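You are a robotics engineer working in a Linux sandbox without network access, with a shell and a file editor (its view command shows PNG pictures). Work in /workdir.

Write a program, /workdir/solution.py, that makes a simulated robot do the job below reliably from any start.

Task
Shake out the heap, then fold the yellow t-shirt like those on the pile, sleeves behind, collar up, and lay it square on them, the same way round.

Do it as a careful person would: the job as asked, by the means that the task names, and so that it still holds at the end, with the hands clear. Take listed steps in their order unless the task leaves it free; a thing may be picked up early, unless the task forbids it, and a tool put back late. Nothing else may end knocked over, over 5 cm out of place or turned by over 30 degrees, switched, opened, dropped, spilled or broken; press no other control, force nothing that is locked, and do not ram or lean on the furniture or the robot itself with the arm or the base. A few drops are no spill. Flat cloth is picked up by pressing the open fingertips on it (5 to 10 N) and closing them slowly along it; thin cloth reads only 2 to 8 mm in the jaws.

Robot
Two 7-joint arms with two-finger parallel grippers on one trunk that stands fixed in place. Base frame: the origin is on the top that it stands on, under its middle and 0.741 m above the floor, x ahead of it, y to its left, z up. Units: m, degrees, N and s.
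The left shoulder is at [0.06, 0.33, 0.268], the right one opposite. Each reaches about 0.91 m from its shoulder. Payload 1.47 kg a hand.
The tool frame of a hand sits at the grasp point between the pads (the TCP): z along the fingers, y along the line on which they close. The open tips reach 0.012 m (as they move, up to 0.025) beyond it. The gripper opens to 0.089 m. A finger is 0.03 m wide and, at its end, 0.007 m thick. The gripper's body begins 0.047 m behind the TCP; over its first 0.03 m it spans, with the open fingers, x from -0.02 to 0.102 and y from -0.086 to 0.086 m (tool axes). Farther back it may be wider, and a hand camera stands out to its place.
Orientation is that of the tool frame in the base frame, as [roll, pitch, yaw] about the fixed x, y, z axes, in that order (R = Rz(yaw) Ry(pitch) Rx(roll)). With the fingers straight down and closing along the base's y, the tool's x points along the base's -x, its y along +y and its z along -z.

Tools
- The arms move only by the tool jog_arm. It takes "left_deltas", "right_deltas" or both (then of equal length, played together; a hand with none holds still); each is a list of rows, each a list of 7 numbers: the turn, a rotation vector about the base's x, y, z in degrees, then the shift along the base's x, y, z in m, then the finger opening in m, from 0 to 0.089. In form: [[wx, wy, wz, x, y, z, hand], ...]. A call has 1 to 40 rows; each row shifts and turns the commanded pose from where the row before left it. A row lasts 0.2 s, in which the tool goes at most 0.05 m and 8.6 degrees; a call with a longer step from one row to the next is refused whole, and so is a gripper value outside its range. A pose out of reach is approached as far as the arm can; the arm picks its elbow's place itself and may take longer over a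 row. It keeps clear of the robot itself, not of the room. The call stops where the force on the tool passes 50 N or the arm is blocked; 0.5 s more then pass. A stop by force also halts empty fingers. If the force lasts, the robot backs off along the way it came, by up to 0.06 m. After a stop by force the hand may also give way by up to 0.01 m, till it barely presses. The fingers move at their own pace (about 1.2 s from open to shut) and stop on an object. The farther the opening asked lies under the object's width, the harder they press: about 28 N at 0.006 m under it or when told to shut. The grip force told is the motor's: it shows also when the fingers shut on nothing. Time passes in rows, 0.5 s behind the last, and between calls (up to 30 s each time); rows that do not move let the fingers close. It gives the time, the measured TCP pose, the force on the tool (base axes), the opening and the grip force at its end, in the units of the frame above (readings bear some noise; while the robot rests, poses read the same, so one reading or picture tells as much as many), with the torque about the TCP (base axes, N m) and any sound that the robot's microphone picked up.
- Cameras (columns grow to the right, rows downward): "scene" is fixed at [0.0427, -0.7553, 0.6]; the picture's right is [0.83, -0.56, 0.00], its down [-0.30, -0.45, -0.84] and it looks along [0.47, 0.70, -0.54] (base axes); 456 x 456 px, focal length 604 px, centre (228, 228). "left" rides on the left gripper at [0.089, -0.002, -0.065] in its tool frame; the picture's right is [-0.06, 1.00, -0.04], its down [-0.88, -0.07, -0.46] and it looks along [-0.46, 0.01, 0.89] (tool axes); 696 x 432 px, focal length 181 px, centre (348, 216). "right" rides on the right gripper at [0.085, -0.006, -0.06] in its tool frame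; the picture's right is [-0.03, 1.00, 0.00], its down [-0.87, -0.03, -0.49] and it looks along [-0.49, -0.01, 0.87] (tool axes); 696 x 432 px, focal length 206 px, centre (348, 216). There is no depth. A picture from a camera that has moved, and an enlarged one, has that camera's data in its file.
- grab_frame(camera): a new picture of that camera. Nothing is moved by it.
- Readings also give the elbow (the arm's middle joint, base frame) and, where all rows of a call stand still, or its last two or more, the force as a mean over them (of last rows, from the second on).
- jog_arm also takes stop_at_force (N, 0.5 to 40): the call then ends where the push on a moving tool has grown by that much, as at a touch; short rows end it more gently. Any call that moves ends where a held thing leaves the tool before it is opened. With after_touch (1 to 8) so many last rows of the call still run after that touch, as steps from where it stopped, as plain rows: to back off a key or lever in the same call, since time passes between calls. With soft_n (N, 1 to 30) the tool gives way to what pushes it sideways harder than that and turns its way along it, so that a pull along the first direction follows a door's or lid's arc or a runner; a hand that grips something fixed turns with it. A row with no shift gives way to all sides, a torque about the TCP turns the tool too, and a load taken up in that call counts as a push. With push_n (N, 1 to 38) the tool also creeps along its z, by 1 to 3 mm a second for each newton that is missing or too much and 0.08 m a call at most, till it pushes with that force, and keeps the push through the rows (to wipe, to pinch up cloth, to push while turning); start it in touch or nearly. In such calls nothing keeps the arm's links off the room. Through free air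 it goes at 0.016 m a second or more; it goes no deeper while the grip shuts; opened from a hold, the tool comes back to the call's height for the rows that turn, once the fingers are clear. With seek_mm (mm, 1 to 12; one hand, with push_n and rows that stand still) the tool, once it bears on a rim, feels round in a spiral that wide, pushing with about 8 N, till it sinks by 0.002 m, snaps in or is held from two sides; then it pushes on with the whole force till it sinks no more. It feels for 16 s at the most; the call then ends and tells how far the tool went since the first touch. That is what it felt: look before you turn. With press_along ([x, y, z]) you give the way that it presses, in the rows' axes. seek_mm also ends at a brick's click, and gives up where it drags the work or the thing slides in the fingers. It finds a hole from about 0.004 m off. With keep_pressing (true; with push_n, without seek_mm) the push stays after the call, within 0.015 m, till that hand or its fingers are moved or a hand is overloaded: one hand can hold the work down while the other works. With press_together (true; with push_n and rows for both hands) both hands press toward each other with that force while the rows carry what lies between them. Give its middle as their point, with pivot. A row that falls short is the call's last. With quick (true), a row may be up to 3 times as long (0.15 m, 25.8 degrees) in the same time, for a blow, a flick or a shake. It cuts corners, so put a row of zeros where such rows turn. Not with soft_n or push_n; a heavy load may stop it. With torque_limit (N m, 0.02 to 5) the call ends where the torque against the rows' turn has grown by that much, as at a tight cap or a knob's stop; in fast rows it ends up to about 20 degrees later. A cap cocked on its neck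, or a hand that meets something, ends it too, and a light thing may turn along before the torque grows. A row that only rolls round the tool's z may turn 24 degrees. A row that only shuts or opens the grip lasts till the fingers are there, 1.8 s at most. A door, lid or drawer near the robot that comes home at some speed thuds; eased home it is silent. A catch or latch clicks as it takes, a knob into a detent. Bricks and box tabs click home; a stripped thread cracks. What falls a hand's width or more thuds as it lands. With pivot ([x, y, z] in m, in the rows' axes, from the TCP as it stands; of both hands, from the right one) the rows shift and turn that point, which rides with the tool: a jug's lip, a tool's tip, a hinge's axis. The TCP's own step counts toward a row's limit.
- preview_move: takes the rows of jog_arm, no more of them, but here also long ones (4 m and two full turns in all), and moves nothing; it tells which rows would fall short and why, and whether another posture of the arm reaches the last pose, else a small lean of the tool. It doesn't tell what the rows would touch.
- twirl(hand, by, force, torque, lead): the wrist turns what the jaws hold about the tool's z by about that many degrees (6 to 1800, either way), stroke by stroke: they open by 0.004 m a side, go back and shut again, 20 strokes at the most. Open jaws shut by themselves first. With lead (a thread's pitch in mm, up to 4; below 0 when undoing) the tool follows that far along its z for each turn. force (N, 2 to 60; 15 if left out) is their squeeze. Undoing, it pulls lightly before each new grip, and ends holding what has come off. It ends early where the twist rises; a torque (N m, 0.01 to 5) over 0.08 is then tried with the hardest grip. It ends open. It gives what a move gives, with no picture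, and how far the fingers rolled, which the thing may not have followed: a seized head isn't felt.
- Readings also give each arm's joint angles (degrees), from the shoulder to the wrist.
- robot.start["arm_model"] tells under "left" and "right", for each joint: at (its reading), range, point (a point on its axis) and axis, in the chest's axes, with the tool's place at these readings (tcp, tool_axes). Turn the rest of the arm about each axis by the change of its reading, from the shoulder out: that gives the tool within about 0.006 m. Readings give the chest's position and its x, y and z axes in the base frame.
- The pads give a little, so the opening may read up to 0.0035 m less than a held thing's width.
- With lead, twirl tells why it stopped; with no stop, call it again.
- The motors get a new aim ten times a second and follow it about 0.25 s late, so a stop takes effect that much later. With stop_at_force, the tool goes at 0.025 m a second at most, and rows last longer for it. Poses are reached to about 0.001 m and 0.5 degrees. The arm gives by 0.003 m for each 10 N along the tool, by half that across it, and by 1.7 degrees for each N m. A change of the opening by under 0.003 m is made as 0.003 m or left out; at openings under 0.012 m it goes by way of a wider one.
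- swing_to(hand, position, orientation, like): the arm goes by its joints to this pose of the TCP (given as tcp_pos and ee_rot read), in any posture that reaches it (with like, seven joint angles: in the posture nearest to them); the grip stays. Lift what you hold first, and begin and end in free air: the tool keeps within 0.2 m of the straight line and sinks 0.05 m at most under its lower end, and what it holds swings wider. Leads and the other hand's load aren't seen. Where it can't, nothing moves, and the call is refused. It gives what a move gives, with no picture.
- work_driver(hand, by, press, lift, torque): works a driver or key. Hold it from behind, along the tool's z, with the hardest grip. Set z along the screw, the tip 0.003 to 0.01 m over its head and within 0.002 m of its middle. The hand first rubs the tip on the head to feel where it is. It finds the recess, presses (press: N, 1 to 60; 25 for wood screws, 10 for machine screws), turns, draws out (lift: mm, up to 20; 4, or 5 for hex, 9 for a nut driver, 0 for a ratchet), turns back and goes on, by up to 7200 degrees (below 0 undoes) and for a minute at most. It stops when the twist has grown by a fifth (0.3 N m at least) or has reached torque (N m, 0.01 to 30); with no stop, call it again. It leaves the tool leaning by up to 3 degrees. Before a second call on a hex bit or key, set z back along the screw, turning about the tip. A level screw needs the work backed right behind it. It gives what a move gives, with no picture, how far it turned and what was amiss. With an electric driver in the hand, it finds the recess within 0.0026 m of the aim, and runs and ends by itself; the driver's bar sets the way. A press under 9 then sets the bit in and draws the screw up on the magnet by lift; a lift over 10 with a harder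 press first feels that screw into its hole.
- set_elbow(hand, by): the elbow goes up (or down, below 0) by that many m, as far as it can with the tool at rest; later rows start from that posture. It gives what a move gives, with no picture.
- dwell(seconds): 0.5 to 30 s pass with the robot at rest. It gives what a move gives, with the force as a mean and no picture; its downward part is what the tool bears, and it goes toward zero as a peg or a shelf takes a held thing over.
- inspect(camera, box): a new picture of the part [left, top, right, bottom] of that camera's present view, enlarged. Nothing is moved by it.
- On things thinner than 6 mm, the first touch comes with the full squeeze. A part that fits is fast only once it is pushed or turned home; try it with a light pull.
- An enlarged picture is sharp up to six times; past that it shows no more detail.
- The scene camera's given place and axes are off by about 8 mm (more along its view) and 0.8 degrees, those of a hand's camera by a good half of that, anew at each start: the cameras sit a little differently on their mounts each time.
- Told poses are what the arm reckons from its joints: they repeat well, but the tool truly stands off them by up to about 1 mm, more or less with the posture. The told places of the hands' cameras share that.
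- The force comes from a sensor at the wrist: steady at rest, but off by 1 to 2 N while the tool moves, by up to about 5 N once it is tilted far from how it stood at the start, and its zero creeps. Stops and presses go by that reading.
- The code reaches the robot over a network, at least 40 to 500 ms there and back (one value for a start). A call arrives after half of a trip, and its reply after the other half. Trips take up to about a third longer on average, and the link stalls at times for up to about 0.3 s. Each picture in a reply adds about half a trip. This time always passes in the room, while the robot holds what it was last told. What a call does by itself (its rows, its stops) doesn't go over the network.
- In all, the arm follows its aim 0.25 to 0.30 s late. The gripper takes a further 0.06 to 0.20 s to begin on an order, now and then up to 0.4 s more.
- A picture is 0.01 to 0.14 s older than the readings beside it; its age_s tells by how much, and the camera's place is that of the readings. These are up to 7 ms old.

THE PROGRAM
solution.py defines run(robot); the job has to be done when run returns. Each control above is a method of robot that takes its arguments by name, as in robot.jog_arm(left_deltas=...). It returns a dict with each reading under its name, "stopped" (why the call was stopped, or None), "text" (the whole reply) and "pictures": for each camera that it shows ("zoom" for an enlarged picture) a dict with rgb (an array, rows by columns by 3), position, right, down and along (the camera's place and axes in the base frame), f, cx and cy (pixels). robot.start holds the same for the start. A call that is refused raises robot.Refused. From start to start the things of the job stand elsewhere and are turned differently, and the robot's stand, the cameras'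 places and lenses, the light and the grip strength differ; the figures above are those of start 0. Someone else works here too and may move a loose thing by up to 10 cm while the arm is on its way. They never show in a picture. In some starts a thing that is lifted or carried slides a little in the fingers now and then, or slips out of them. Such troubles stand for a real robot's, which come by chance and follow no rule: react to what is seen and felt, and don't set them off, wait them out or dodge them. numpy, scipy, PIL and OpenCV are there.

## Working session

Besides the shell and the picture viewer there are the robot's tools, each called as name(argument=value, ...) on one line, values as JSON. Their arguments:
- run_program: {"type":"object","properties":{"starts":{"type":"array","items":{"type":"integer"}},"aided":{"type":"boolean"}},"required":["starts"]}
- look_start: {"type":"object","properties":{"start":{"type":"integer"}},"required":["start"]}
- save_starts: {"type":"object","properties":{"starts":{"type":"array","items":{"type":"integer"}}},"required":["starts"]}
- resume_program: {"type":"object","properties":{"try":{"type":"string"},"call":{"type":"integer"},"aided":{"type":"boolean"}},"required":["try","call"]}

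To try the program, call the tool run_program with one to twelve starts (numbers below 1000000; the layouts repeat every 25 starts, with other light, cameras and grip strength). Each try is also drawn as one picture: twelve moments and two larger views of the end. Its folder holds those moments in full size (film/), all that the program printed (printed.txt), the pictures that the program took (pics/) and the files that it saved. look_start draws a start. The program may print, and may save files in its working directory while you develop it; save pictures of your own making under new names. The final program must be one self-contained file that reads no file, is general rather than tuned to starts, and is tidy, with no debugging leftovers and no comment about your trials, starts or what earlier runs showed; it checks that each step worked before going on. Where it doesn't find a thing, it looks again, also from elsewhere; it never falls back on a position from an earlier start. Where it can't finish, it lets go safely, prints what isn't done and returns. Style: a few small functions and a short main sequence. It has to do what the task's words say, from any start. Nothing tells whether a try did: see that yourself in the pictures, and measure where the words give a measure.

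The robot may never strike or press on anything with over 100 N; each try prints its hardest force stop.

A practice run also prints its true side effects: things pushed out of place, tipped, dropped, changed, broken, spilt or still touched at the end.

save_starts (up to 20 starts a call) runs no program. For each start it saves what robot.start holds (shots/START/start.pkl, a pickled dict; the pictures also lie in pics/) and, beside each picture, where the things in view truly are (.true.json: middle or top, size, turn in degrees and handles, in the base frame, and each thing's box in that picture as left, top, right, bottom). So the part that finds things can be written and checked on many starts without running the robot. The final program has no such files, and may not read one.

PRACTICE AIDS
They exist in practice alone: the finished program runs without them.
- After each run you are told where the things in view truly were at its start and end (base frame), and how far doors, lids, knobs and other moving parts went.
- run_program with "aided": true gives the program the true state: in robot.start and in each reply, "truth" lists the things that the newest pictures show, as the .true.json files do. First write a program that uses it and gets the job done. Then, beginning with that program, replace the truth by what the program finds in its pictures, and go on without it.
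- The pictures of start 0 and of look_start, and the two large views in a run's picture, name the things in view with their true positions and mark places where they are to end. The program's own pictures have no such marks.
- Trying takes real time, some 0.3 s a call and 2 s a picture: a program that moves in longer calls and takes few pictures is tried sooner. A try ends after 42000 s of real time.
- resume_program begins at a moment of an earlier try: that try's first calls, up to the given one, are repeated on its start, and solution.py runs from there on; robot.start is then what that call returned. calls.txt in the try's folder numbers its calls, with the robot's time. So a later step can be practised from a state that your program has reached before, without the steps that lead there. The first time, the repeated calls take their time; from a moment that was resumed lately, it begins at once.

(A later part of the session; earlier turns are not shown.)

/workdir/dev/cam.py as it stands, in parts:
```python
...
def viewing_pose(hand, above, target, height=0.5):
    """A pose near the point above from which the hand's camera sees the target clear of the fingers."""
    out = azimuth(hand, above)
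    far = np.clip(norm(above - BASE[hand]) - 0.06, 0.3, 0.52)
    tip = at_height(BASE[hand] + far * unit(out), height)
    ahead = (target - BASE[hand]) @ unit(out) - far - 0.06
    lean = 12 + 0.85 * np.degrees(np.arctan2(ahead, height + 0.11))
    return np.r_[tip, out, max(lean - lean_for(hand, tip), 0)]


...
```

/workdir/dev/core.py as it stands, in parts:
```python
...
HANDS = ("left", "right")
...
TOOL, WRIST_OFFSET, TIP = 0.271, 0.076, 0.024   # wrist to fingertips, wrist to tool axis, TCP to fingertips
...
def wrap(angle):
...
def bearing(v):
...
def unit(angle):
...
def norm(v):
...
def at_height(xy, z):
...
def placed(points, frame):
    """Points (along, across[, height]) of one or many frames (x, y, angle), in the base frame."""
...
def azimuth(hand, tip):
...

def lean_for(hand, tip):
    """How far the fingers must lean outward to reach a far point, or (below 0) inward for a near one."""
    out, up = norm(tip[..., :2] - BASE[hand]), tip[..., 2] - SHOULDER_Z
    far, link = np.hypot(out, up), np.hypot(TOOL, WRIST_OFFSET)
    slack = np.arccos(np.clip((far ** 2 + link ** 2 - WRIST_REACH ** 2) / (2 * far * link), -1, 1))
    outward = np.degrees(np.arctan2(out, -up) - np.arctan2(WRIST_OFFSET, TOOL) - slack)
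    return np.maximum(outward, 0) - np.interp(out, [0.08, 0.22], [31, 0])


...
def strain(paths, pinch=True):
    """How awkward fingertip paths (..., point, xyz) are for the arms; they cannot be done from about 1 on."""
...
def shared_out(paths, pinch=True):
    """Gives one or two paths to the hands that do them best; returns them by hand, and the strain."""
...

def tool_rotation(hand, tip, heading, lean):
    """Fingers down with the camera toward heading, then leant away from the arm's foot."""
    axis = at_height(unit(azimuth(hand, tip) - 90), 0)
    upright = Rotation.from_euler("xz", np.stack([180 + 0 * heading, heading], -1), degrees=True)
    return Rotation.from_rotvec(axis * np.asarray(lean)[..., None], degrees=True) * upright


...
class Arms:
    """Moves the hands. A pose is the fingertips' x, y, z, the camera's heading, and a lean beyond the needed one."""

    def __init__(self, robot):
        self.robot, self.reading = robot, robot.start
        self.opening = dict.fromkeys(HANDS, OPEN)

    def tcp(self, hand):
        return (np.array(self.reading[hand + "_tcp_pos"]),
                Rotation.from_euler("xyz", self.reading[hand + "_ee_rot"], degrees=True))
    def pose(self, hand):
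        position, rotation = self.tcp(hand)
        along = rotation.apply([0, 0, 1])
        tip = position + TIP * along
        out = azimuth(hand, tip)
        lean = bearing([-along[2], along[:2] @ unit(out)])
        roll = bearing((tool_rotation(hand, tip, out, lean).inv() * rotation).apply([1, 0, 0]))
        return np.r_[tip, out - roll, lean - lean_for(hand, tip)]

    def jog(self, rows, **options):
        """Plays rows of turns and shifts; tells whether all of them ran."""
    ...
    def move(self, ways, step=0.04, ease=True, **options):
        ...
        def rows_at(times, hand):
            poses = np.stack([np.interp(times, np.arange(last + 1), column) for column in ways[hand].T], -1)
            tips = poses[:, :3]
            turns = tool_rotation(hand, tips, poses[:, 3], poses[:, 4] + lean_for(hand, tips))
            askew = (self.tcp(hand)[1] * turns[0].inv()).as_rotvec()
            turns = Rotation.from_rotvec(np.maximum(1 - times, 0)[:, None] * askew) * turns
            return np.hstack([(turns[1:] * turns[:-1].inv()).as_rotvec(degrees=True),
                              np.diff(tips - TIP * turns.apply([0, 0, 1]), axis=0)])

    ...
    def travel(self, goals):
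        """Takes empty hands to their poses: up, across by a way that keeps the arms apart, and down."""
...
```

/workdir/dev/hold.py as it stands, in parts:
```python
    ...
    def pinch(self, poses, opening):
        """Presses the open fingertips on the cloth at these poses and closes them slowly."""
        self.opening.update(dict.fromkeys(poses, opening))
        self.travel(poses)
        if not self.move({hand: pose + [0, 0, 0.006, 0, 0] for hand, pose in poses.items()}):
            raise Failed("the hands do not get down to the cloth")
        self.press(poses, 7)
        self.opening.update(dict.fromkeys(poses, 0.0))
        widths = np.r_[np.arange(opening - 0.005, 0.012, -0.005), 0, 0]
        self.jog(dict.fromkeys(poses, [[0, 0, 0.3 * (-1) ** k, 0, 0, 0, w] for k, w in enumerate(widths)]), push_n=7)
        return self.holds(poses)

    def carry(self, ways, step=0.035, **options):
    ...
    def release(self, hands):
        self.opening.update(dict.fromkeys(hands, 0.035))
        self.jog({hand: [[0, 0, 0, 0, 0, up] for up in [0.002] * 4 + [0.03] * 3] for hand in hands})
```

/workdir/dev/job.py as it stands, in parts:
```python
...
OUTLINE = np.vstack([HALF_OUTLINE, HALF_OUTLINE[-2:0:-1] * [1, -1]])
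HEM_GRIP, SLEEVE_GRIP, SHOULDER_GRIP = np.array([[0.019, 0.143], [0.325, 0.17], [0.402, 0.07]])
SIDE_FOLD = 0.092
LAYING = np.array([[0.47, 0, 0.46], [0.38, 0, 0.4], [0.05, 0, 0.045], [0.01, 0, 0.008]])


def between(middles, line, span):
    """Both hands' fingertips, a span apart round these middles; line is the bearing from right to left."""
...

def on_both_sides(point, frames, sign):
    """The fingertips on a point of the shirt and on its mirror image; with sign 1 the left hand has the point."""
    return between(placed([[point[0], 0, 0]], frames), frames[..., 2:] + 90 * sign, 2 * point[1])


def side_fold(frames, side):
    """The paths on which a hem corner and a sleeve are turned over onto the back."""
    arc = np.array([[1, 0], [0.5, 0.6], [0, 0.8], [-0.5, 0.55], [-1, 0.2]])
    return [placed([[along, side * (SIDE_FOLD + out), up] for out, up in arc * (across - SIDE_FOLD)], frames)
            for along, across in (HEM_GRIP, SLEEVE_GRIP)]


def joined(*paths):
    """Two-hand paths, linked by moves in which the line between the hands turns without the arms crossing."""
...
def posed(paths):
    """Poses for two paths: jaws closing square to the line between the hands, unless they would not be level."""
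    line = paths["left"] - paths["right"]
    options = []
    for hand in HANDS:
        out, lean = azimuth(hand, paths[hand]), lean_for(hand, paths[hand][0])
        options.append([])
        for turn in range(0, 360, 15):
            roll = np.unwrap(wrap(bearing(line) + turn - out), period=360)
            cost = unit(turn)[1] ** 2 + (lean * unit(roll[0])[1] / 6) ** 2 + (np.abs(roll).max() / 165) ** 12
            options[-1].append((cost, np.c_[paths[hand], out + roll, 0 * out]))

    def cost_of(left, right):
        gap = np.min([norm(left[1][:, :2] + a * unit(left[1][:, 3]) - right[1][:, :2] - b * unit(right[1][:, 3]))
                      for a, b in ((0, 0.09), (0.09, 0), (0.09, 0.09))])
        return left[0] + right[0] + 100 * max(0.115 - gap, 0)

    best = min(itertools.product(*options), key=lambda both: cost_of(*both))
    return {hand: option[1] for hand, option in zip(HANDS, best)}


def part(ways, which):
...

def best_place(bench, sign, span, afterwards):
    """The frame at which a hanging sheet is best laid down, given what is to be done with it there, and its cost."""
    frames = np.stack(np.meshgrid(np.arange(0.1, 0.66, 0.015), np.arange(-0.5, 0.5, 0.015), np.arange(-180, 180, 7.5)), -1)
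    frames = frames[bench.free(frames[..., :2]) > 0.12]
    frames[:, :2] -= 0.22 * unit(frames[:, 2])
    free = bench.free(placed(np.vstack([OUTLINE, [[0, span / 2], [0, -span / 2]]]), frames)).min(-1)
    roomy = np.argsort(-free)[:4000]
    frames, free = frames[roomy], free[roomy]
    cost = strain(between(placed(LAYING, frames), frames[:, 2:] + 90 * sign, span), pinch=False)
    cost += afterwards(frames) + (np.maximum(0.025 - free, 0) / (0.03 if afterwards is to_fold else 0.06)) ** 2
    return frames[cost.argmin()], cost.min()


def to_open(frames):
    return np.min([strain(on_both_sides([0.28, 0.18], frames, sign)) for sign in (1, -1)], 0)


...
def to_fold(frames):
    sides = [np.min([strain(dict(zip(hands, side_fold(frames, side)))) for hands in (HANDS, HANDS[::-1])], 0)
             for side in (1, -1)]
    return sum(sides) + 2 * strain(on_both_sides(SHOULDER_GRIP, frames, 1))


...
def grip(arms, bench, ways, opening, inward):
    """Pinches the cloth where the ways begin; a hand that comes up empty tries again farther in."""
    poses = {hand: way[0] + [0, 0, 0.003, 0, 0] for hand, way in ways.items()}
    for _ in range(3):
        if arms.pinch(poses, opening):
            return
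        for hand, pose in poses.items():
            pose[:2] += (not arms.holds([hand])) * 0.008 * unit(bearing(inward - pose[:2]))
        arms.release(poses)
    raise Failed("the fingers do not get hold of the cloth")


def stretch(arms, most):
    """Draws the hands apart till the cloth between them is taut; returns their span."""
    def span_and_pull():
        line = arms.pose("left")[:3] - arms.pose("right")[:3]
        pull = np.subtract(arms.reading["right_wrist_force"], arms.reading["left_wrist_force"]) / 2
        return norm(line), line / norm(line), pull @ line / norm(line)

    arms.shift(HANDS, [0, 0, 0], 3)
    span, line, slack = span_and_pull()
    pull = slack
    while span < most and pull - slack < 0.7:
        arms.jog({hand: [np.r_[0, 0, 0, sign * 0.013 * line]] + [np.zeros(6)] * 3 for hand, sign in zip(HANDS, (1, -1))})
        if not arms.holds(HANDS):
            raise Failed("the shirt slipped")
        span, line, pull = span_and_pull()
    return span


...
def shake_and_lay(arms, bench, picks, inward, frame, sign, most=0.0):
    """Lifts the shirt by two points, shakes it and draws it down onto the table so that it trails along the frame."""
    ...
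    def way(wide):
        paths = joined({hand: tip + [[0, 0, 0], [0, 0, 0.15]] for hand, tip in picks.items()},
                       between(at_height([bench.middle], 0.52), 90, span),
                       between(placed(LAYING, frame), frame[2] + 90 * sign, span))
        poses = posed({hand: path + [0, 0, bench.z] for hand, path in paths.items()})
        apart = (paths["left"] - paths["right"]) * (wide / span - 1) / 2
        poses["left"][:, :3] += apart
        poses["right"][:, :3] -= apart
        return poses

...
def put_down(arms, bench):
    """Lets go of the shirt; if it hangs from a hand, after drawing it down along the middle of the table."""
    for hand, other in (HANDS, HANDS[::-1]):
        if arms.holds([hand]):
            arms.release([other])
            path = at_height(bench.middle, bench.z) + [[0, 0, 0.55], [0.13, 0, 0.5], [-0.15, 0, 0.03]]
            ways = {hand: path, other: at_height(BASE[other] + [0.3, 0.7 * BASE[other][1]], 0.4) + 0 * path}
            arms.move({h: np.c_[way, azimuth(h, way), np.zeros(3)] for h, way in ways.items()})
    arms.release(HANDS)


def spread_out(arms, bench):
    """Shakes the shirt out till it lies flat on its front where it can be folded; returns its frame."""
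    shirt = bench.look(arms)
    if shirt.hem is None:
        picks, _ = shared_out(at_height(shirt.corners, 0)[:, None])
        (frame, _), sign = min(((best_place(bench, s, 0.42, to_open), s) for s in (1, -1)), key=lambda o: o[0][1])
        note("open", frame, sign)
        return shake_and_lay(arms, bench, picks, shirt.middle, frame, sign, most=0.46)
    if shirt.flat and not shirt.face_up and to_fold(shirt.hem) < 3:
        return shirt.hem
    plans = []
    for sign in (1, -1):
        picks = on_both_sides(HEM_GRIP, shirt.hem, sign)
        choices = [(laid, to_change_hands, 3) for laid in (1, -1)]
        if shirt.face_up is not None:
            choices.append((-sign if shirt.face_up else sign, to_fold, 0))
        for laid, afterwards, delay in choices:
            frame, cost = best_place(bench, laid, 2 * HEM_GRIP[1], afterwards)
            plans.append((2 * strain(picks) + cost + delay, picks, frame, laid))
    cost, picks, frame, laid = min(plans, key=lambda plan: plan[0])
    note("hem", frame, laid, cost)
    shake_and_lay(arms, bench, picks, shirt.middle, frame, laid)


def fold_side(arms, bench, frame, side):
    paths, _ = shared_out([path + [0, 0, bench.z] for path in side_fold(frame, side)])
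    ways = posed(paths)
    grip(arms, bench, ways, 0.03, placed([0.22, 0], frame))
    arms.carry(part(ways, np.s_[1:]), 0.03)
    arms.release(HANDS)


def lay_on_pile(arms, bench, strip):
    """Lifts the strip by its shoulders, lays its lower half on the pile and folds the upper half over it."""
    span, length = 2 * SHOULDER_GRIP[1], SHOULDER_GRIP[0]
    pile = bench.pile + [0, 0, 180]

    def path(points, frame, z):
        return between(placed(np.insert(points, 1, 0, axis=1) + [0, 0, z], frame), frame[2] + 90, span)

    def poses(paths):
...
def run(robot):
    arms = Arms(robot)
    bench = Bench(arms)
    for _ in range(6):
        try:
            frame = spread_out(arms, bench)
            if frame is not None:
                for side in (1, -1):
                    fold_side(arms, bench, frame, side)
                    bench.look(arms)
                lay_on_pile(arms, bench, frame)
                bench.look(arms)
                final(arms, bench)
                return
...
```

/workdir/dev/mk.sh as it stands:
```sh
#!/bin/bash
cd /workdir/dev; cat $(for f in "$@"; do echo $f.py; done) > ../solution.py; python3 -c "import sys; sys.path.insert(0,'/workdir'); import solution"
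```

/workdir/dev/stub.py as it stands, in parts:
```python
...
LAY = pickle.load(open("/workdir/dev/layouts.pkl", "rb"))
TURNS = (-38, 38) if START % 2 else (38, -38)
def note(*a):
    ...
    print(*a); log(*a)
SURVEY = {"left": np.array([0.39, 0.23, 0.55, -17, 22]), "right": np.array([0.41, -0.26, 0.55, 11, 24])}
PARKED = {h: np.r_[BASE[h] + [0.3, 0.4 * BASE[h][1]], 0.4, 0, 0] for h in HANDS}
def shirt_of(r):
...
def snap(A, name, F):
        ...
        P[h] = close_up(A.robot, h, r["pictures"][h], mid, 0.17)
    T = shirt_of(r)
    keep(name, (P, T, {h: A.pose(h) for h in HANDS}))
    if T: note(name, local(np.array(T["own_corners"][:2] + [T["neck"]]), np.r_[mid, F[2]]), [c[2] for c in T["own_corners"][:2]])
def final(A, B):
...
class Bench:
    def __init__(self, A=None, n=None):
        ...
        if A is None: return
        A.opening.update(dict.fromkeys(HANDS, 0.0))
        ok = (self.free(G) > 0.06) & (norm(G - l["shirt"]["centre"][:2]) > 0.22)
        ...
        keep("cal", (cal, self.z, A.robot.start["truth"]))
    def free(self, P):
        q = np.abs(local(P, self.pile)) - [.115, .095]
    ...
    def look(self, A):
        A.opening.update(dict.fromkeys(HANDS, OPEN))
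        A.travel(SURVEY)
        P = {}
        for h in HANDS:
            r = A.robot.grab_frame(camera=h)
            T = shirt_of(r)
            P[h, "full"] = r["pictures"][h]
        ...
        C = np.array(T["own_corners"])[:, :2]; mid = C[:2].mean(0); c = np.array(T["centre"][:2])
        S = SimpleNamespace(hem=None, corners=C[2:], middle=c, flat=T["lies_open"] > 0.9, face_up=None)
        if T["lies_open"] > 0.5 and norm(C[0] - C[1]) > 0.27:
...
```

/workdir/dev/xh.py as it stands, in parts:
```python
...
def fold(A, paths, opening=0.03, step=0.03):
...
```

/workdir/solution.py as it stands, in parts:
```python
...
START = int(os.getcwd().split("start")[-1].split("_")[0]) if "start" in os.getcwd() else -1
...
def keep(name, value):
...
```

```bash
cd /workdir && cp -r dev /tmp/dev_022 && python3 - <<'E'
import re
def sub(path, a, b, n=1):
    s=open(path).read(); assert s.count(a)>=1, (path,a); open(path,'w').write(s.replace(a,b) if n==0 else s.replace(a,b,n))
c='dev/core.py'
sub(c,'''def lean_for(hand, tip):
    """How far the fingers must lean outward to reach a far point, or (below 0) inward for a near one."""''','''def lean_for(hand, tip, wish=0):
    """The outward lean of the fingers nearest to the wish: far points need much, near ones less than none."""''')
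sub(c,"return np.maximum(outward, 0) - np.interp(out, [0.08, 0.22], [31, 0])","return np.clip(wish, outward, 220 * (out - 0.22))")
sub(c,'''def tool_rotation(hand, tip, heading, lean):
    """Fingers down with the camera toward heading, then leant away from the arm's foot."""
    axis = at_height(unit(azimuth(hand, tip) - 90), 0)
    upright = Rotation.from_euler("xz", np.stack([180 + 0 * heading, heading], -1), degrees=True)
    return Rotation.from_rotvec(axis * np.asarray(lean)[..., None], degrees=True) * upright
''','''def tilting(tilt):
    """The rotation that takes downward fingers toward a level vector, by its length in degrees."""
    return Rotation.from_rotvec(at_height(tilt[..., ::-1] * [1, -1], 0), degrees=True)


def tool_rotations(hand, poses):
    out = unit(azimuth(hand, poses))
    wish = (poses[:, 4:] * out).sum(1)
    upright = Rotation.from_euler("xz", np.c_[np.full(len(poses), 180), poses[:, 3]], degrees=True)
    return tilting(poses[:, 4:] + out * (lean_for(hand, poses, wish) - wish)[:, None]) * upright
''')
sub(c,"the camera's heading, and a lean beyond the needed one.","the bearing of the camera and the wished tilt (x, y).")
sub(c,'''        tip = position + TIP * along
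        out = azimuth(hand, tip)
        lean = bearing([-along[2], along[:2] @ unit(out)])
        roll = bearing((tool_rotation(hand, tip, out, lean).inv() * rotation).apply([1, 0, 0]))
        return np.r_[tip, out - roll, lean - lean_for(hand, tip)]
''','''        tilt = unit(bearing(along)) * bearing([-along[2], norm(along[:2])])
        return np.r_[position + TIP * along, bearing((tilting(tilt).inv() * rotation).apply([1, 0, 0])), tilt]
''')
sub(c,'''            tips = poses[:, :3]
            turns = tool_rotation(hand, tips, poses[:, 3], poses[:, 4] + lean_for(hand, tips))
''','''            tips, turns = poses[:, :3], tool_rotations(hand, poses)
''')
h='dev/hold.py'
sub(h,"pose + [0, 0, 0.006, 0, 0]","pose + [0, 0, 0.006, 0, 0, 0]")
sub(h,"self.jog({hand: [[0, 0, 0, 0, 0, up] for up in [0.002] * 4 + [0.03] * 3] for hand in hands})",
 '''self.jog({hand: [np.r_[0, 0, 0, self.tcp(hand)[1].apply([0, 0, -back])] for back in [0.002] * 4 + [0.03] * 3]
                  for hand in hands})''')
sub('dev/cam.py',"return np.r_[tip, out, max(lean - lean_for(hand, tip), 0)]","return np.r_[tip, out, max(lean, 0) * unit(out)]")
j='dev/job.py'
sub(j,"np.c_[paths[hand], out + roll, 0 * out]","np.c_[paths[hand], out + roll, 0 * out, 0 * out]")
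sub(j,"way[0] + [0, 0, 0.003, 0, 0]","way[0] + [0, 0, 0.003, 0, 0, 0]")
sub(j,"np.zeros(3)] for h","np.zeros((3, 2))] for h")
sub(j,"HEM_GRIP, SLEEVE_GRIP, SHOULDER_GRIP = np.array([[0.019, 0.143], [0.325, 0.17], [0.402, 0.07]])",
 '''HEM_GRIP, SLEEVE_GRIP = np.array([[0.014, 0.149] if START % 2 else [0.019, 0.143], [0.325, 0.17]])
NARROW_SPAN = 0.136
HALVING = np.array([[0.02, 0, 0.005], [0.11, 0, 0.13], [0.23, 0, 0.19], [0.35, 0, 0.125], [0.435, 0, 0.025]])
LIFTING = np.array([[0.245, 0, 0.02], [0.3, 0, 0.13], [0.4, 0, 0.32]])
STACKING = np.array([[-0.14, 0, 0.275], [-0.1, 0, 0.225], [0.085, 0, 0.05], [0.112, 0, 0.025]])''')
sub(j,"    return sum(sides) + 2 * strain(on_both_sides(SHOULDER_GRIP, frames, 1))",
 '''    halving = np.min([strain(abreast(HALVING, frames, sign, NARROW_SPAN)) for sign in (1, -1)], 0)
    return sum(sides) + halving + 2 * strain(abreast(LIFTING, frames, 1, NARROW_SPAN))''')
sub(j,'''def on_both_sides(point, frames, sign):
    """The fingertips on a point of the shirt and on its mirror image; with sign 1 the left hand has the point."""
    return between(placed([[point[0], 0, 0]], frames), frames[..., 2:] + 90 * sign, 2 * point[1])
''','''def abreast(path, frames, sign, span):
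    """Both hands beside a path given in a frame; with sign 1 the left hand is on the frame's left."""
    return between(placed(path, frames), frames[..., 2:] + 90 * sign, span)


def on_both_sides(point, frames, sign):
    return abreast([[point[0], 0, 0]], frames, sign, 2 * point[1])
''')
sub(j,"strain(between(placed(LAYING, frames), frames[:, 2:] + 90 * sign, span), pinch=False)","strain(abreast(LAYING, frames, sign, span), pinch=False)")
sub(j,"between(placed(LAYING, frame), frame[2] + 90 * sign, span))","abreast(LAYING, frame, sign, span))")
sub(j,"sign * 0.013 * line","sign * (0.03 if span < 0.32 else 0.013) * line")
sub(j,'''        choices = [(laid, to_change_hands, 3) for laid in (1, -1)]
        if shirt.face_up is not None:
            choices.append((-sign if shirt.face_up else sign, to_fold, 0))
        for laid, afterwards, delay in choices:
''','''        laid = -sign if shirt.face_up else sign
        for afterwards, delay in ((to_change_hands, 2), (to_fold, 0))[:1 if shirt.face_up else 2]:
''')
s=open(j).read()
a=s.index("def lay_on_pile"); b=s.index("def run")
s=s[:a]+'''def fold_in_half(arms, bench, frame):
    paths, _ = shared_out(list(abreast(HALVING + [0, 0, bench.z], frame, 1, NARROW_SPAN).values()))
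    ways = posed(paths)
    grip(arms, bench, ways, 0.03, placed([0.22, 0], frame))
    arms.carry(part(ways, np.s_[1:]), 0.03)
    arms.release(HANDS)


def lay_on_pile(arms, bench, frame):
    """Lifts the folded shirt by its fold and lays it on the pile, collar first."""
    pile = bench.pile + [0, 0, 180]
    ways = posed(joined(abreast(LIFTING + [0, 0, bench.z], frame, 1, NARROW_SPAN),
                        abreast(STACKING + [0, 0, bench.pile_z], pile, 1, NARROW_SPAN)))
    for way in ways.values():
        way[:, 4:] = -np.interp(np.arange(len(way)), [2, 6], [0, PITCH])[:, None] * unit(pile[2])
    note("headings", [wrap(w[0, 3] - frame[2]) for w in ways.values()])
    grip(arms, bench, ways, 0.03, placed([0.33, 0], frame))
    arms.carry(part(ways, np.s_[1:8]), 0.03)
    snap(arms, "over", pile)
    arms.carry(part(ways, np.s_[8:]), 0.03)
    arms.release(HANDS)


'''+s[b:]
s=s.replace('''                    bench.look(arms)
                lay_on_pile(arms, bench, frame)
                bench.look(arms)
''','''                bench.look(arms)
                fold_in_half(arms, bench, frame)
                bench.look(arms)
                lay_on_pile(arms, bench, frame)
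''').replace("for _ in range(6):","for _ in range(5):")
open(j,'w').write(s)
t='dev/stub.py'
sub(t,"TURNS = (-38, 38) if START % 2 else (38, -38)","PITCH = 0 if START % 25 in (17, 19) else 30")
sub(t,'SURVEY = {"left": np.array([0.39, 0.23, 0.55, -17, 22]), "right": np.array([0.41, -0.26, 0.55, 11, 24])}','SURVEY = {"left": np.r_[0.39, 0.23, 0.55, -17, 22 * unit(-17)], "right": np.r_[0.41, -0.26, 0.55, 11, 24 * unit(11)]}')
sub(t,"0.4, 0, 0] for h","0.4, 0, 0, 0] for h")
s=open(t).read()
a=s.index("        A.opening.update(dict.fromkeys(HANDS, 0.0))"); b=s.index("    def free")
s=s[:a]+'''        A.travel(SURVEY)
        T = shirt_of(A.robot.grab_frame(camera="right"))
        self.z = T["own_corners"][2][2] - 0.001; self.pile_z = self.z + 0.033
        keep("info", (self.z, A.robot.start["truth"]))
'''+s[b:]
s=s.replace('''    T = shirt_of(r)
    keep(name, (P, T, {h''','''    T = shirt_of(r)
    P["scene"] = A.robot.grab_frame(camera="scene")["pictures"]["scene"]
    keep(name, (P, T, {h''')
open(t,'w').write(s)
E
dev/mk.sh core hold cam table dbg stub job
cat > dev/t5.py <<'E'
import sys; sys.path.insert(0,'/workdir')
import os; os.chdir('/tmp')
from solution import *
np.set_printoptions(suppress=True,precision=2)
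for n in sorted(LAY):
    B=Bench(None,n); t=time.time()
    s=f"{n:2d}"
    for f,signs,span in ((to_change_hands,(-1,),.286),(to_fold,(-1,),.286),(to_fold,(1,),.286)):
        (F,c),sg=min(((best_place(B,g,span,f),g) for g in signs),key=lambda o:o[0][1])
        s+=f" | {F[0]:.2f} {F[1]:.2f} {F[2]:.0f} {sg:+d} c{c:.2f} fr{B.free(placed(OUTLINE,F)).min():.3f}"
    print(s,"%.1fs"%(time.time()-t))
E
python3 dev/t5.py; cat dev/t4.py
```

```text
 0 | 0.47 -0.31 112 -1 c1.74 fr-0.004 | 0.18 -0.19 22 -1 c4.70 fr0.007 | 0.20 -0.21 15 +1 c1.57 fr0.013 2.8s
 1 | 0.42 -0.32 142 -1 c2.39 fr-0.016 | 0.21 -0.15 8 -1 c5.68 fr0.012 | 0.23 -0.20 15 +1 c1.28 fr0.017 2.7s
 2 | 0.38 -0.29 142 -1 c1.15 fr-0.008 | 0.17 -0.22 22 -1 c6.32 fr0.001 | 0.14 -0.03 -22 +1 c1.51 fr0.018 2.8s
 3 | 0.43 -0.29 105 -1 c0.87 fr0.000 | 0.20 -0.15 22 -1 c4.20 fr0.022 | 0.20 -0.11 15 +1 c1.03 fr0.024 3.1s
 4 | 0.60 -0.21 158 -1 c3.57 fr-0.035 | 0.19 -0.23 30 -1 c6.40 fr-0.011 | 0.20 -0.24 22 +1 c2.02 fr0.012 2.5s
 5 | 0.53 -0.29 142 -1 c2.96 fr-0.021 | 0.21 -0.19 22 -1 c5.49 fr-0.003 | 0.23 -0.22 22 +1 c1.37 fr0.019 2.8s
 6 | 0.41 -0.27 142 -1 c1.28 fr0.000 | 0.23 -0.13 -22 -1 c7.22 fr0.006 | 0.15 -0.02 -38 +1 c1.96 fr0.012 3.3s
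 7 | 0.33 -0.08 -75 -1 c3.89 fr0.013 | 0.25 -0.23 15 -1 c7.17 fr-0.001 | 0.23 -0.23 8 +1 c1.85 fr0.011 3.0s
 8 | 0.33 -0.08 -75 -1 c3.85 fr0.041 | 0.23 -0.23 15 -1 c6.74 fr0.006 | 0.23 -0.24 15 +1 c1.59 fr0.014 3.1s
 9 | 0.54 0.02 -90 -1 c3.45 fr0.027 | 0.21 -0.14 8 -1 c4.95 fr0.027 | 0.22 -0.17 15 +1 c1.15 fr0.027 3.5s
10 | 0.33 -0.08 -75 -1 c3.89 fr0.013 | 0.26 -0.18 22 -1 c5.76 fr0.007 | 0.23 -0.20 15 +1 c1.20 fr0.028 3.1s
11 | 0.44 -0.31 105 -1 c1.19 fr0.014 | 0.20 -0.15 22 -1 c4.21 fr0.021 | 0.24 -0.14 30 +1 c1.04 fr0.025 3.5s
12 | 0.53 0.11 -120 -1 c2.13 fr0.000 | 0.21 -0.18 22 -1 c4.36 fr0.017 | 0.22 -0.18 15 +1 c1.17 fr0.024 2.9s
13 | 0.43 -0.28 105 -1 c0.91 fr-0.012 | 0.21 -0.17 30 -1 c4.33 fr0.020 | 0.20 -0.10 22 +1 c1.00 fr0.035 2.7s
15 | 0.45 -0.36 112 -1 c2.92 fr0.024 | 0.23 -0.19 22 -1 c4.93 fr0.027 | 0.23 -0.14 8 +1 c1.15 fr0.025 3.1s
16 | 0.41 -0.29 105 -1 c0.94 fr-0.000 | 0.18 -0.16 22 -1 c4.24 fr0.032 | 0.20 -0.16 22 +1 c1.21 fr0.022 2.9s
17 | 0.47 -0.28 158 -1 c3.62 fr0.000 | 0.24 -0.17 0 -1 c6.01 fr0.023 | 0.22 -0.20 15 +1 c1.23 fr0.020 3.1s
18 | 0.31 -0.08 -75 -1 c3.98 fr0.009 | 0.18 -0.28 30 -1 c6.04 fr0.014 | 0.20 -0.26 15 +1 c2.15 fr0.016 2.7s
19 | 0.47 -0.33 112 -1 c2.16 fr0.000 | 0.21 -0.18 22 -1 c4.46 fr0.013 | 0.22 -0.17 15 +1 c1.15 fr0.026 3.1s
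20 | 0.46 -0.23 150 -1 c1.40 fr0.000 | 0.18 0.04 -38 -1 c6.00 fr0.014 | 0.15 0.00 -30 +1 c1.21 fr0.029 3.0s
21 | 0.54 0.02 -90 -1 c3.54 fr0.007 | 0.25 -0.23 15 -1 c6.50 fr0.015 | 0.25 -0.23 15 +1 c1.50 fr0.015 3.3s
22 | 0.49 -0.23 150 -1 c1.46 fr0.018 | 0.27 -0.09 -22 -1 c5.87 fr0.021 | 0.17 0.01 -38 +1 c1.36 fr0.028 4.2s
23 | 0.33 -0.08 -75 -1 c3.85 fr0.027 | 0.25 -0.23 15 -1 c6.47 fr0.017 | 0.25 -0.23 15 +1 c1.46 fr0.017 3.0s
24 | 0.45 -0.28 112 -1 c1.05 fr0.004 | 0.20 -0.15 22 -1 c4.19 fr0.038 | 0.21 -0.12 22 +1 c1.02 fr0.031 3.1s
import glob,pickle
for f in ['core','cam','table']: exec(open(f'/workdir/dev/{f}.py').read())
L=pickle.load(open('/workdir/dev/layouts.pkl','rb'))
R=[]
for d in sorted(glob.glob('/workdir/runs/01[12]_*')):
    n=int(d.split('start')[1]); l=L[n%25]; D=pickle.load(open(d+'/d.pkl','rb'))
    G=grid([0.4,-0.1,-90],0.42,0.003)[::-1]
    S=l['sides']; on=(G@S[:,:2].T+S[:,2]).max(-1)<-0.02
    q=local(G,l['pile']); 
    bg=on&(off_robot(G)>0.08)&(np.abs(q)-[.16,.14]).max(-1).__gt__(0)&(norm(G-l['shirt']['centre'][:2])>0.2)
    fg=(np.abs(q[...,0]-0.045)<0.03)&(np.abs(q[...,1])<0.06)
    out=[];ims=[]
    for h in HANDS:
        c,seen=from_above(D['surveyz',h],G,l['z']); c2,s2=from_above(D['surveyz',h],G,l['z']+.03)
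        b=blur(c,1)[bg&seen]; f=blur(c2,1)[fg&s2]
        ims.append((np.exp(c)-12).clip(0,255).astype(np.uint8)*seen[...,None])
        if len(f)<20: out.append(99);continue
        d_=np.median(f,0)-np.median(b,0); out.append(np.sqrt(d_@np.linalg.solve(np.cov(b.T)+np.cov(f.T),d_)))
    R.append((min(out),n,out,np.hstack(ims)))
R.sort(key=lambda r:r[0])
print([(r[1],np.round(r[2],1).tolist()) for r in R])
for r in R: cv2.putText(r[3],str(r[1]),(5,15),0,0.5,(255,255,255))
cv2.imwrite('/tmp/a.png',np.vstack([np.hstack([r[3] for r in R[k:k+3]]) for k in (0,3,6)])[...,::-1])
```

```bash
cd /workdir
python3 - <<'E'
def sub(path, a, b, n=1):
    s=open(path).read(); assert s.count(a)>=1, (path,a); open(path,'w').write(s.replace(a,b) if n==0 else s.replace(a,b,n))
j='dev/job.py'
sub(j,"[[0.014, 0.149] if START % 2 else [0.019, 0.143], [0.325, 0.17]]","[[0.014, 0.149], [0.325, 0.17]]")
sub(j,"def best_place(bench, sign, span, afterwards):","def best_place(bench, laying, sign, span, afterwards):")
sub(j,"strain(abreast(LAYING, frames, sign, span), pinch=False)","strain(abreast(laying, frames, sign, span), pinch=False)")
sub(j,"return np.min([strain(on_both_sides([0.28, 0.18], frames, sign)) for sign in (1, -1)], 0)","return strain(on_both_sides([0.29, 0.17], frames, -1))")
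sub(j,"free = bench.free(placed(np.vstack([OUTLINE, [[0, span / 2], [0, -span / 2]]]), frames)).min(-1)","free = bench.free(placed(np.vstack([OUTLINE * [laying[0, 0] / LAYING[0, 0], 1], [[0, span / 2], [0, -span / 2]]]), frames)).min(-1)")
sub(j,"abreast(LAYING, frame, sign, span))","abreast(SHORT_LAYING if most else LAYING, frame, sign, span))")
sub(j,"[0.01, 0, 0.008]])\n","[0.01, 0, 0.008]])\nSHORT_LAYING = np.array([[0.36, 0, 0.36], [0.3, 0, 0.29], [0.05, 0, 0.045], [0.01, 0, 0.012]])\n")
sub(j,'''        (frame, _), sign = min(((best_place(bench, s, 0.42, to_open), s) for s in (1, -1)), key=lambda o: o[0][1])
        note("open", frame, sign)
        return shake_and_lay(arms, bench, picks, shirt.middle, frame, sign, most=0.46)
''','''        frame, cost = best_place(bench, SHORT_LAYING, -1, 0.42, to_open)
        note("open", frame, cost)
        return shake_and_lay(arms, bench, picks, shirt.middle, frame, -1, most=0.46)
''')
s=open(j).read()
a=s.index("    if shirt.flat and not shirt.face_up"); b=s.index("def fold_side")
s=s[:a]+'''    if shirt.flat and shirt.face_up == UNDER and to_fold(shirt.hem) < 4:
        return shirt.hem
    picks = {sign: on_both_sides(HEM_GRIP, shirt.hem, sign) for sign in (1, -1)}
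    sign, laid, afterwards = -1 if shirt.face_up else 1, -1 if UNDER else 1, to_fold
    if shirt.face_up is None or strain(picks[sign]) > 1:
        sign, laid, afterwards = min(picks, key=lambda s: strain(picks[s])), 1, to_change_hands
    frame, cost = best_place(bench, LAYING, laid, 2 * HEM_GRIP[1], afterwards)
    note("hem", frame, sign, laid, cost)
    shake_and_lay(arms, bench, picks[sign], shirt.middle, frame, laid)


'''+s[b:]
s=s.replace('''    arc = np.array([[1, 0],''','''    if UNDER:
        arc = [[0.09, 0], [0.04, 0.08], [-0.07, 0.17], [0.02, 0.085], [0.075, 0.028], [0.092, 0.01]]
        return [placed([[along, side * out, up] for out, up in arc], frames) for along in (0.022, 0.398)]
    arc = np.array([[1, 0],''')
s=s.replace('''    halving = np.min(''','''    if UNDER:
        return sum(sides) + 2 * strain(abreast(MIDDLE, frames, -1, NARROW_SPAN))
    halving = np.min(''')
s=s.replace("STACKING = ","MIDDLE = np.array([[0.21, 0, 0.006], [0.21, 0, 0.15], [0.21, 0, 0.32]])\nSTACKING = ")
s=s.replace("joined(abreast(LIFTING + [0, 0, bench.z], frame, 1, NARROW_SPAN),","joined(abreast((MIDDLE if UNDER else LIFTING) + [0, 0, bench.z], frame, -1 if UNDER else 1, NARROW_SPAN),")
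s=s.replace('''    arms.carry(part(ways, np.s_[1:]), 0.03)
    arms.release(HANDS)


def fold_in_half''','''    if UNDER:
        arms.carry(part(ways, np.s_[1:3]), 0.03)
        arms.robot.grab_frame(camera="scene")
    arms.carry(part(ways, np.s_[3 if UNDER else 1:]), 0.03)
    arms.release(HANDS)


def fold_in_half''')
s=s.replace('''                    fold_side(arms, bench, frame, side)
                bench.look(arms)
                fold_in_half(arms, bench, frame)
                bench.look(arms)
''','''                    fold_side(arms, bench, frame, side)
                    bench.look(arms)
                if not UNDER:
                    fold_in_half(arms, bench, frame)
                    bench.look(arms)
''')
open(j,'w').write(s)
t='dev/stub.py'
sub(t,"PITCH = 0 if START % 25 in (17, 19) else 30","PITCH = 30\nUNDER = int(os.environ.get('UNDER', START < 250))")
sub(t,'flat=T["lies_open"] > 0.9','flat=T["lies_open"] > 0.87')
E
dev/mk.sh core hold cam table dbg stub job
cat > dev/t5.py <<'E'
import sys; sys.path.insert(0,'/workdir')
import os; os.chdir('/tmp')
from solution import *
np.set_printoptions(suppress=True,precision=2)
for n in sorted(LAY):
    B=Bench(None,n); t=time.time()
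    s=f"{n:2d}"
    for f,L,sg,span in ((to_open,SHORT_LAYING,-1,.42),(to_change_hands,LAYING,1,.298),(to_fold,LAYING,-1 if UNDER else 1,.298)):
        F,c=best_place(B,L,sg,span,f)
        s+=f" | {F[0]:.2f} {F[1]:.2f} {F[2]:.0f} c{c:.2f} fr{B.free(placed(OUTLINE*[L[0,0]/.47,1],F)).min():.3f}"
    print(s)
E
UNDER=1 python3 dev/t5.py
```

```text
 0 | 0.59 -0.04 -142 c0.03 fr0.019 | 0.30 0.06 -68 c0.19 fr0.018 | 0.57 -0.27 142 c0.75 fr0.018
 1 | 0.60 -0.02 -142 c0.00 fr0.027 | 0.31 0.03 -75 c0.34 fr0.009 | 0.50 -0.37 128 c1.03 fr0.021
 2 | 0.54 -0.21 -180 c0.06 fr0.019 | 0.37 0.07 -90 c0.27 fr0.010 | 0.57 -0.18 172 c1.51 fr0.015
 3 | 0.56 -0.17 142 c0.00 fr0.056 | 0.32 0.11 -68 c0.14 fr0.025 | 0.58 -0.22 150 c0.69 fr0.021
 4 | 0.52 -0.30 128 c0.17 fr0.013 | 0.28 -0.01 -52 c0.56 fr-0.005 | 0.53 -0.37 135 c1.63 fr0.002
 5 | 0.60 0.00 -135 c0.06 fr0.011 | 0.27 -0.03 -52 c0.60 fr0.002 | 0.53 -0.37 135 c1.44 fr0.006
 6 | 0.59 -0.26 -180 c0.00 fr0.064 | 0.32 0.00 -98 c0.48 fr0.000 | 0.62 -0.18 -180 c1.07 fr0.026
 7 | 0.62 -0.09 -135 c0.03 fr0.022 | 0.29 -0.04 -98 c2.75 fr-0.003 | 0.62 -0.38 142 c1.64 fr0.014
 8 | 0.63 -0.11 -142 c0.00 fr0.061 | 0.29 -0.20 -15 c3.00 fr0.019 | 0.64 -0.35 150 c1.34 fr0.017
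 9 | 0.64 -0.09 -150 c0.00 fr0.092 | 0.36 0.05 -82 c0.27 fr0.026 | 0.65 -0.25 158 c0.74 fr0.029
10 | 0.62 -0.05 -142 c0.00 fr0.056 | 0.29 0.01 -60 c0.44 fr0.007 | 0.61 -0.31 150 c0.85 fr0.021
11 | 0.56 -0.17 142 c0.00 fr0.067 | 0.30 0.06 -68 c0.17 fr0.023 | 0.66 -0.12 165 c0.64 fr0.024
12 | 0.60 0.00 -135 c0.00 fr0.041 | 0.31 0.04 -75 c0.27 fr0.011 | 0.61 -0.26 150 c0.74 fr0.019
13 | 0.54 -0.14 142 c0.00 fr0.048 | 0.35 0.13 -90 c0.21 fr0.007 | 0.62 0.08 -142 c0.78 fr0.021
15 | 0.58 -0.13 -165 c0.00 fr0.065 | 0.30 0.05 -68 c0.20 fr0.025 | 0.63 -0.24 158 c0.69 fr0.030
16 | 0.53 -0.21 135 c0.00 fr0.040 | 0.27 0.08 -60 c0.21 fr0.019 | 0.59 -0.18 142 c0.89 fr0.020
17 | 0.62 -0.05 -142 c0.00 fr0.031 | 0.32 0.00 -98 c0.48 fr0.000 | 0.57 -0.35 142 c0.93 fr0.024
18 | 0.60 -0.10 -142 c0.06 fr0.017 | 0.28 -0.01 -52 c0.38 fr0.010 | 0.59 -0.33 142 c0.88 fr0.024
19 | 0.62 -0.01 -142 c0.00 fr0.048 | 0.31 0.04 -75 c0.22 fr0.022 | 0.61 -0.26 150 c0.74 fr0.019
20 | 0.65 -0.11 -172 c0.02 fr0.018 | 0.35 0.07 -90 c0.36 fr0.001 | 0.65 -0.18 172 c0.73 fr0.024
21 | 0.63 -0.08 -142 c0.00 fr0.048 | 0.29 -0.07 -38 c1.19 fr0.014 | 0.71 -0.24 158 c0.92 fr0.024
22 | 0.62 -0.26 -180 c0.00 fr0.081 | 0.26 -0.03 -45 c0.48 fr0.012 | 0.60 -0.24 158 c0.73 fr0.021
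23 | 0.63 -0.07 -135 c0.00 fr0.031 | 0.35 -0.03 -105 c2.32 fr0.000 | 0.56 -0.40 135 c1.35 fr0.018
24 | 0.56 -0.17 142 c0.00 fr0.053 | 0.32 0.11 -68 c0.14 fr0.021 | 0.59 -0.22 150 c0.65 fr0.027
```

run_program(starts=[244,225,228,269,250,267], aided=true)

```text
start 244: the program ran to its end; ended at 211 s after 130 calls; force stops 0; side effects: none; picture: runs/023_start244/film.png
truly, at the start (base frame, m): yellow t-shirt middle [0.529, -0.239, 0.028], its own corners (two of the hem, then the upper outer ends) [[0.495, -0.167, -0.003], [0.53, -0.231, -0.003], [0.455, -0.321, -0.003], [0.58, -0.16, -0.003]], the middle of its top edge [0.539, -0.325, 0.001], 21% lying open; folded t-shirt middle [0.305, 0.181, 0.027], turned 126.0 degrees; folded t-shirt middle [0.297, 0.194, 0.006], turned 123.0 degrees
truly, at the end (base frame, m): yellow t-shirt middle [0.31, 0.181, 0.056], its own corners (two of the hem, then the upper outer ends) [[0.305, 0.086, 0.039], [0.197, 0.188, 0.039], [0.229, 0.18, 0.049], [0.292, 0.107, 0.057]], the middle of its top edge [0.204, 0.129, 0.056], 32% lying open; folded t-shirt middle [0.305, 0.181, 0.027], turned 126.0 degrees; folded t-shirt middle [0.297, 0.194, 0.006], turned 123.0 degrees
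s0 0.21 None None
open [0.62, -0.006, -142.5] 0.0
s1 0.67 [0.38, -0.165, 38.428] None
hem [0.313, 0.043, -75.0] 1 1 0.221
s2 0.94 [0.309, 0.052, -76.228] True
hem [0.606, -0.265, 150.0] -1 -1 0.736
s3 0.95 [0.616, -0.269, 149.445] True
s4 0.73 None None
s5 0.58 None None
headings [np.float64(-135.00000000000006), np.float64(104.99999999999994)]
over [[0.013, -0.071], [0.037, 0.075], [-0.056, 0.022]] [0.108, 0.07]
STOP t=203.8 None ['right hand out of reach, approached as far as the arm can: row 6 (row 6: the arm is stretched; short by 0.018 m and 0.0 degrees)']
end [[0.056, 0.077], [0.083, -0.069], [0.112, -0.017]] 0.09 0.32

start 225: the program ran to its end; ended at 209 s after 123 calls; force stops 0; side effects: none; picture: runs/023_start225/film.png
truly, at the start (base frame, m): yellow t-shirt middle [0.414, -0.262, 0.031], its own corners (two of the hem, then the upper outer ends) [[0.353, -0.211, 0.0], [0.411, -0.255, 0.0], [0.382, -0.368, 0.0], [0.426, -0.169, 0.0]], the middle of its top edge [0.459, -0.336, 0.004], 20% lying open
truly, at the end (base frame, m): yellow t-shirt middle [0.304, -0.154, 0.02], its own corners (two of the hem, then the upper outer ends) [[0.444, -0.205, 0.006], [0.402, -0.181, 0.029], [0.34, -0.089, 0.036], [0.414, -0.16, 0.0]], the middle of its top edge [0.299, -0.111, 0.0], 29% lying open
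s0 0.2 None None
open [0.59, -0.036, -142.5] 0.026
s1 0.66 [0.359, -0.199, 39.508] None
hem [0.301, 0.063, -67.5] 1 1 0.185
s2 0.91 [0.3, 0.074, -68.913] True
hem [0.575, -0.274, 142.5] -1 -1 0.75
s3 0.93 [0.58, -0.284, 140.672] True
s4 0.75 None None
s5 0.59 None None
headings [np.float64(150.0), np.float64(105.0)]
STOP t=180.1 None ['right hand out of reach, approached as far as the arm can: row 28 (row 28: the arm would meet the other arm; short by 0.016 m and 3.0 degrees)']
the shirt slipped or the arms were stopped
STOP t=182.0 None ['right hand out of reach, approached as far as the arm can: row 6 (row 6: the arm would meet the other arm; short by 0.017 m and 0.0 degrees)']
s6 0.29 None None

start 228: the program ran to its end; ended at 202 s after 122 calls; force stops 0; side effects: none; picture: runs/023_start228/film.png
truly, at the start (base frame, m): yellow t-shirt middle [0.478, -0.181, 0.03], its own corners (two of the hem, then the upper outer ends) [[0.407, -0.146, 0.0], [0.474, -0.174, 0.0], [0.472, -0.291, -0.001], [0.468, -0.087, -0.001]], the middle of its top edge [0.54, -0.242, 0.004], 21% lying open; folded t-shirt middle [0.224, 0.201, 0.03], turned 112.0 degrees; folded t-shirt middle [0.227, 0.208, 0.008], turned 109.0 degrees
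truly, at the end (base frame, m): yellow t-shirt middle [0.349, -0.134, 0.021], its own corners (two of the hem, then the upper outer ends) [[0.496, -0.157, 0.019], [0.36, -0.057, 0.032], [0.34, -0.1, 0.028], [0.395, -0.211, 0.001]], the middle of its top edge [0.361, -0.03, 0.002], 27% lying open
s0 0.21 None None
open [0.56, -0.169, 142.5] 0.0
s1 0.65 [0.346, 0.014, -33.69] None
hem [0.316, 0.108, -67.5] 1 1 0.138
s2 0.92 [0.315, 0.119, -69.06] True
hem [0.576, -0.22, 150.0] -1 -1 0.685
s3 0.93 [0.586, -0.225, 148.895] True
s4 0.71 None None
s5 0.56 None None
headings [np.float64(150.0), np.float64(105.0)]
STOP t=175.3 None ['left hand out of reach, approached as far as the arm can: row 26 (row 26: the arm would meet the other arm; short by 0.006 m and 2.0 degrees)']
the shirt slipped or the arms were stopped
STOP t=177.0 None ['right hand out of reach, approached as far as the arm can: row 5 (row 5: the arm would meet the other arm; short by 0.02 m and 0.0 degrees)']
s6 0.27 None None

start 269: the program ran to its end; ended at 231 s after 141 calls; force stops 0; side effects: none; picture: runs/023_start269/film.png
truly, at the start (base frame, m): yellow t-shirt middle [0.529, -0.239, 0.028], its own corners (two of the hem, then the upper outer ends) [[0.495, -0.167, -0.003], [0.53, -0.231, -0.003], [0.455, -0.321, -0.003], [0.58, -0.16, -0.003]], the middle of its top edge [0.539, -0.325, 0.001], 21% lying open; folded t-shirt middle [0.305, 0.181, 0.027], turned 126.0 degrees; folded t-shirt middle [0.297, 0.194, 0.006], turned 123.0 degrees
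truly, at the end (base frame, m): yellow t-shirt middle [0.436, -0.121, 0.022], its own corners (two of the hem, then the upper outer ends) [[0.557, -0.111, -0.003], [0.458, -0.216, -0.003], [0.429, -0.095, 0.013], [0.43, -0.08, -0.003]], the middle of its top edge [0.533, -0.101, 0.037], 21% lying open
s0 0.21 None None
open [0.62, -0.006, -142.5] 0.0
s1 0.64 [0.399, -0.166, 37.341] None
hem [0.313, 0.043, -75.0] 1 1 0.221
s2 0.92 [0.314, 0.05, -76.756] True
hem [0.217, -0.167, 15.0] -1 1 1.149
s3 0.91 [0.207, -0.169, 16.176] False
s4 0.73 None None
s5 0.54 None None
s6 0.31 None None
headings [np.float64(45.0), np.float64(-90.0)]
the shirt slipped or the arms were stopped
s7 0.21 None None

start 250: the program ran to its end; ended at 253 s after 154 calls; force stops 0; side effects: none; picture: runs/023_start250/film.png
truly, at the start (base frame, m): yellow t-shirt middle [0.414, -0.262, 0.031], its own corners (two of the hem, then the upper outer ends) [[0.353, -0.211, 0.0], [0.411, -0.255, 0.0], [0.382, -0.368, 0.0], [0.426, -0.169, 0.0]], the middle of its top edge [0.459, -0.336, 0.004], 20% lying open; folded t-shirt middle [0.213, 0.15, 0.03], turned 113.0 degrees; folded t-shirt middle [0.212, 0.159, 0.009], turned 110.0 degrees
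truly, at the end (base frame, m): yellow t-shirt middle [0.527, -0.129, 0.013], its own corners (two of the hem, then the upper outer ends) [[0.582, -0.127, 0.028], [0.625, -0.057, 0.017], [0.501, -0.078, 0.015], [0.501, -0.156, 0.011]], the middle of its top edge [0.597, -0.099, 0.0], 25% lying open
s0 0.2 None None
open [0.59, -0.036, -142.5] 0.026
s1 0.66 [0.361, -0.187, 41.878] None
hem [0.301, 0.063, -67.5] 1 1 0.185
s2 0.92 [0.3, 0.072, -69.194] True
hem [0.202, -0.212, 15.0] -1 1 1.573
s3 0.9 [0.195, -0.214, 14.529] False
s4 0.7 None None
s5 0.53 None None
s6 0.25 None None
headings [np.float64(-30.000000000000057), np.float64(-75.00000000000004)]
the fingers do not get hold of the cloth
s7 0.25 None None

start 267: the program ran to its end; ended at 242 s after 137 calls; force stops 0; side effects: none; picture: runs/023_start267/film.png
truly, at the start (base frame, m): yellow t-shirt middle [0.503, -0.272, 0.022], its own corners (two of the hem, then the upper outer ends) [[0.428, -0.247, -0.008], [0.498, -0.266, -0.008], [0.513, -0.382, -0.009], [0.481, -0.18, -0.009]], the middle of its top edge [0.573, -0.324, -0.005], 20% lying open; folded t-shirt middle [0.314, 0.13, 0.021], turned 130.0 degrees; folded t-shirt middle [0.306, 0.141, 0.0], turned 128.0 degrees
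truly, at the end (base frame, m): yellow t-shirt middle [0.319, 0.158, 0.037], its own corners (two of the hem, then the upper outer ends) [[0.289, 0.0, 0.017], [0.203, 0.157, 0.032], [0.195, 0.183, -0.005], [0.326, 0.071, 0.044]], the middle of its top edge [0.25, 0.091, 0.042], 34% lying open; folded t-shirt middle [0.314, 0.13, 0.021], turned 130.0 degrees; folded t-shirt middle [0.306, 0.141, 0.0], turned 128.0 degrees
s0 0.2 None None
open [0.62, -0.051, -142.5] 0.003
s1 0.67 [0.389, -0.207, 42.223] None
hem [0.324, 0.003, -97.5] 1 1 0.481
s2 0.88 [0.324, 0.009, -99.237] True
hem [0.217, -0.197, 15.0] -1 1 1.227
s3 0.89 [0.207, -0.201, 14.44] False
s4 0.7 None None
s5 0.53 None None
s6 0.28 None None
headings [np.float64(-30.00000000000003), np.float64(-89.99999999999997)]
over [[0.017, -0.09], [0.048, 0.08], [-0.009, 0.003]] [0.053, 0.058]
STOP t=236.9 None ['right hand out of reach, approached as far as the arm can: row 6 (row 6: the arm is stretched; short by 0.021 m and 0.0 degrees)']
end [[0.103, 0.084], [0.068, -0.092], [0.074, -0.011]] 0.066 0.34
```

```bash
cd /workdir; python3 dev/o.py /tmp/a.png 5 0.27 0.0015 023_start{244,225,228}:s{1,2,3,4,5} 023_start244:end:left 023_start269:s{3,6} 023_start267:s6 023_start267:end:left
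```

```text
(no output)
```

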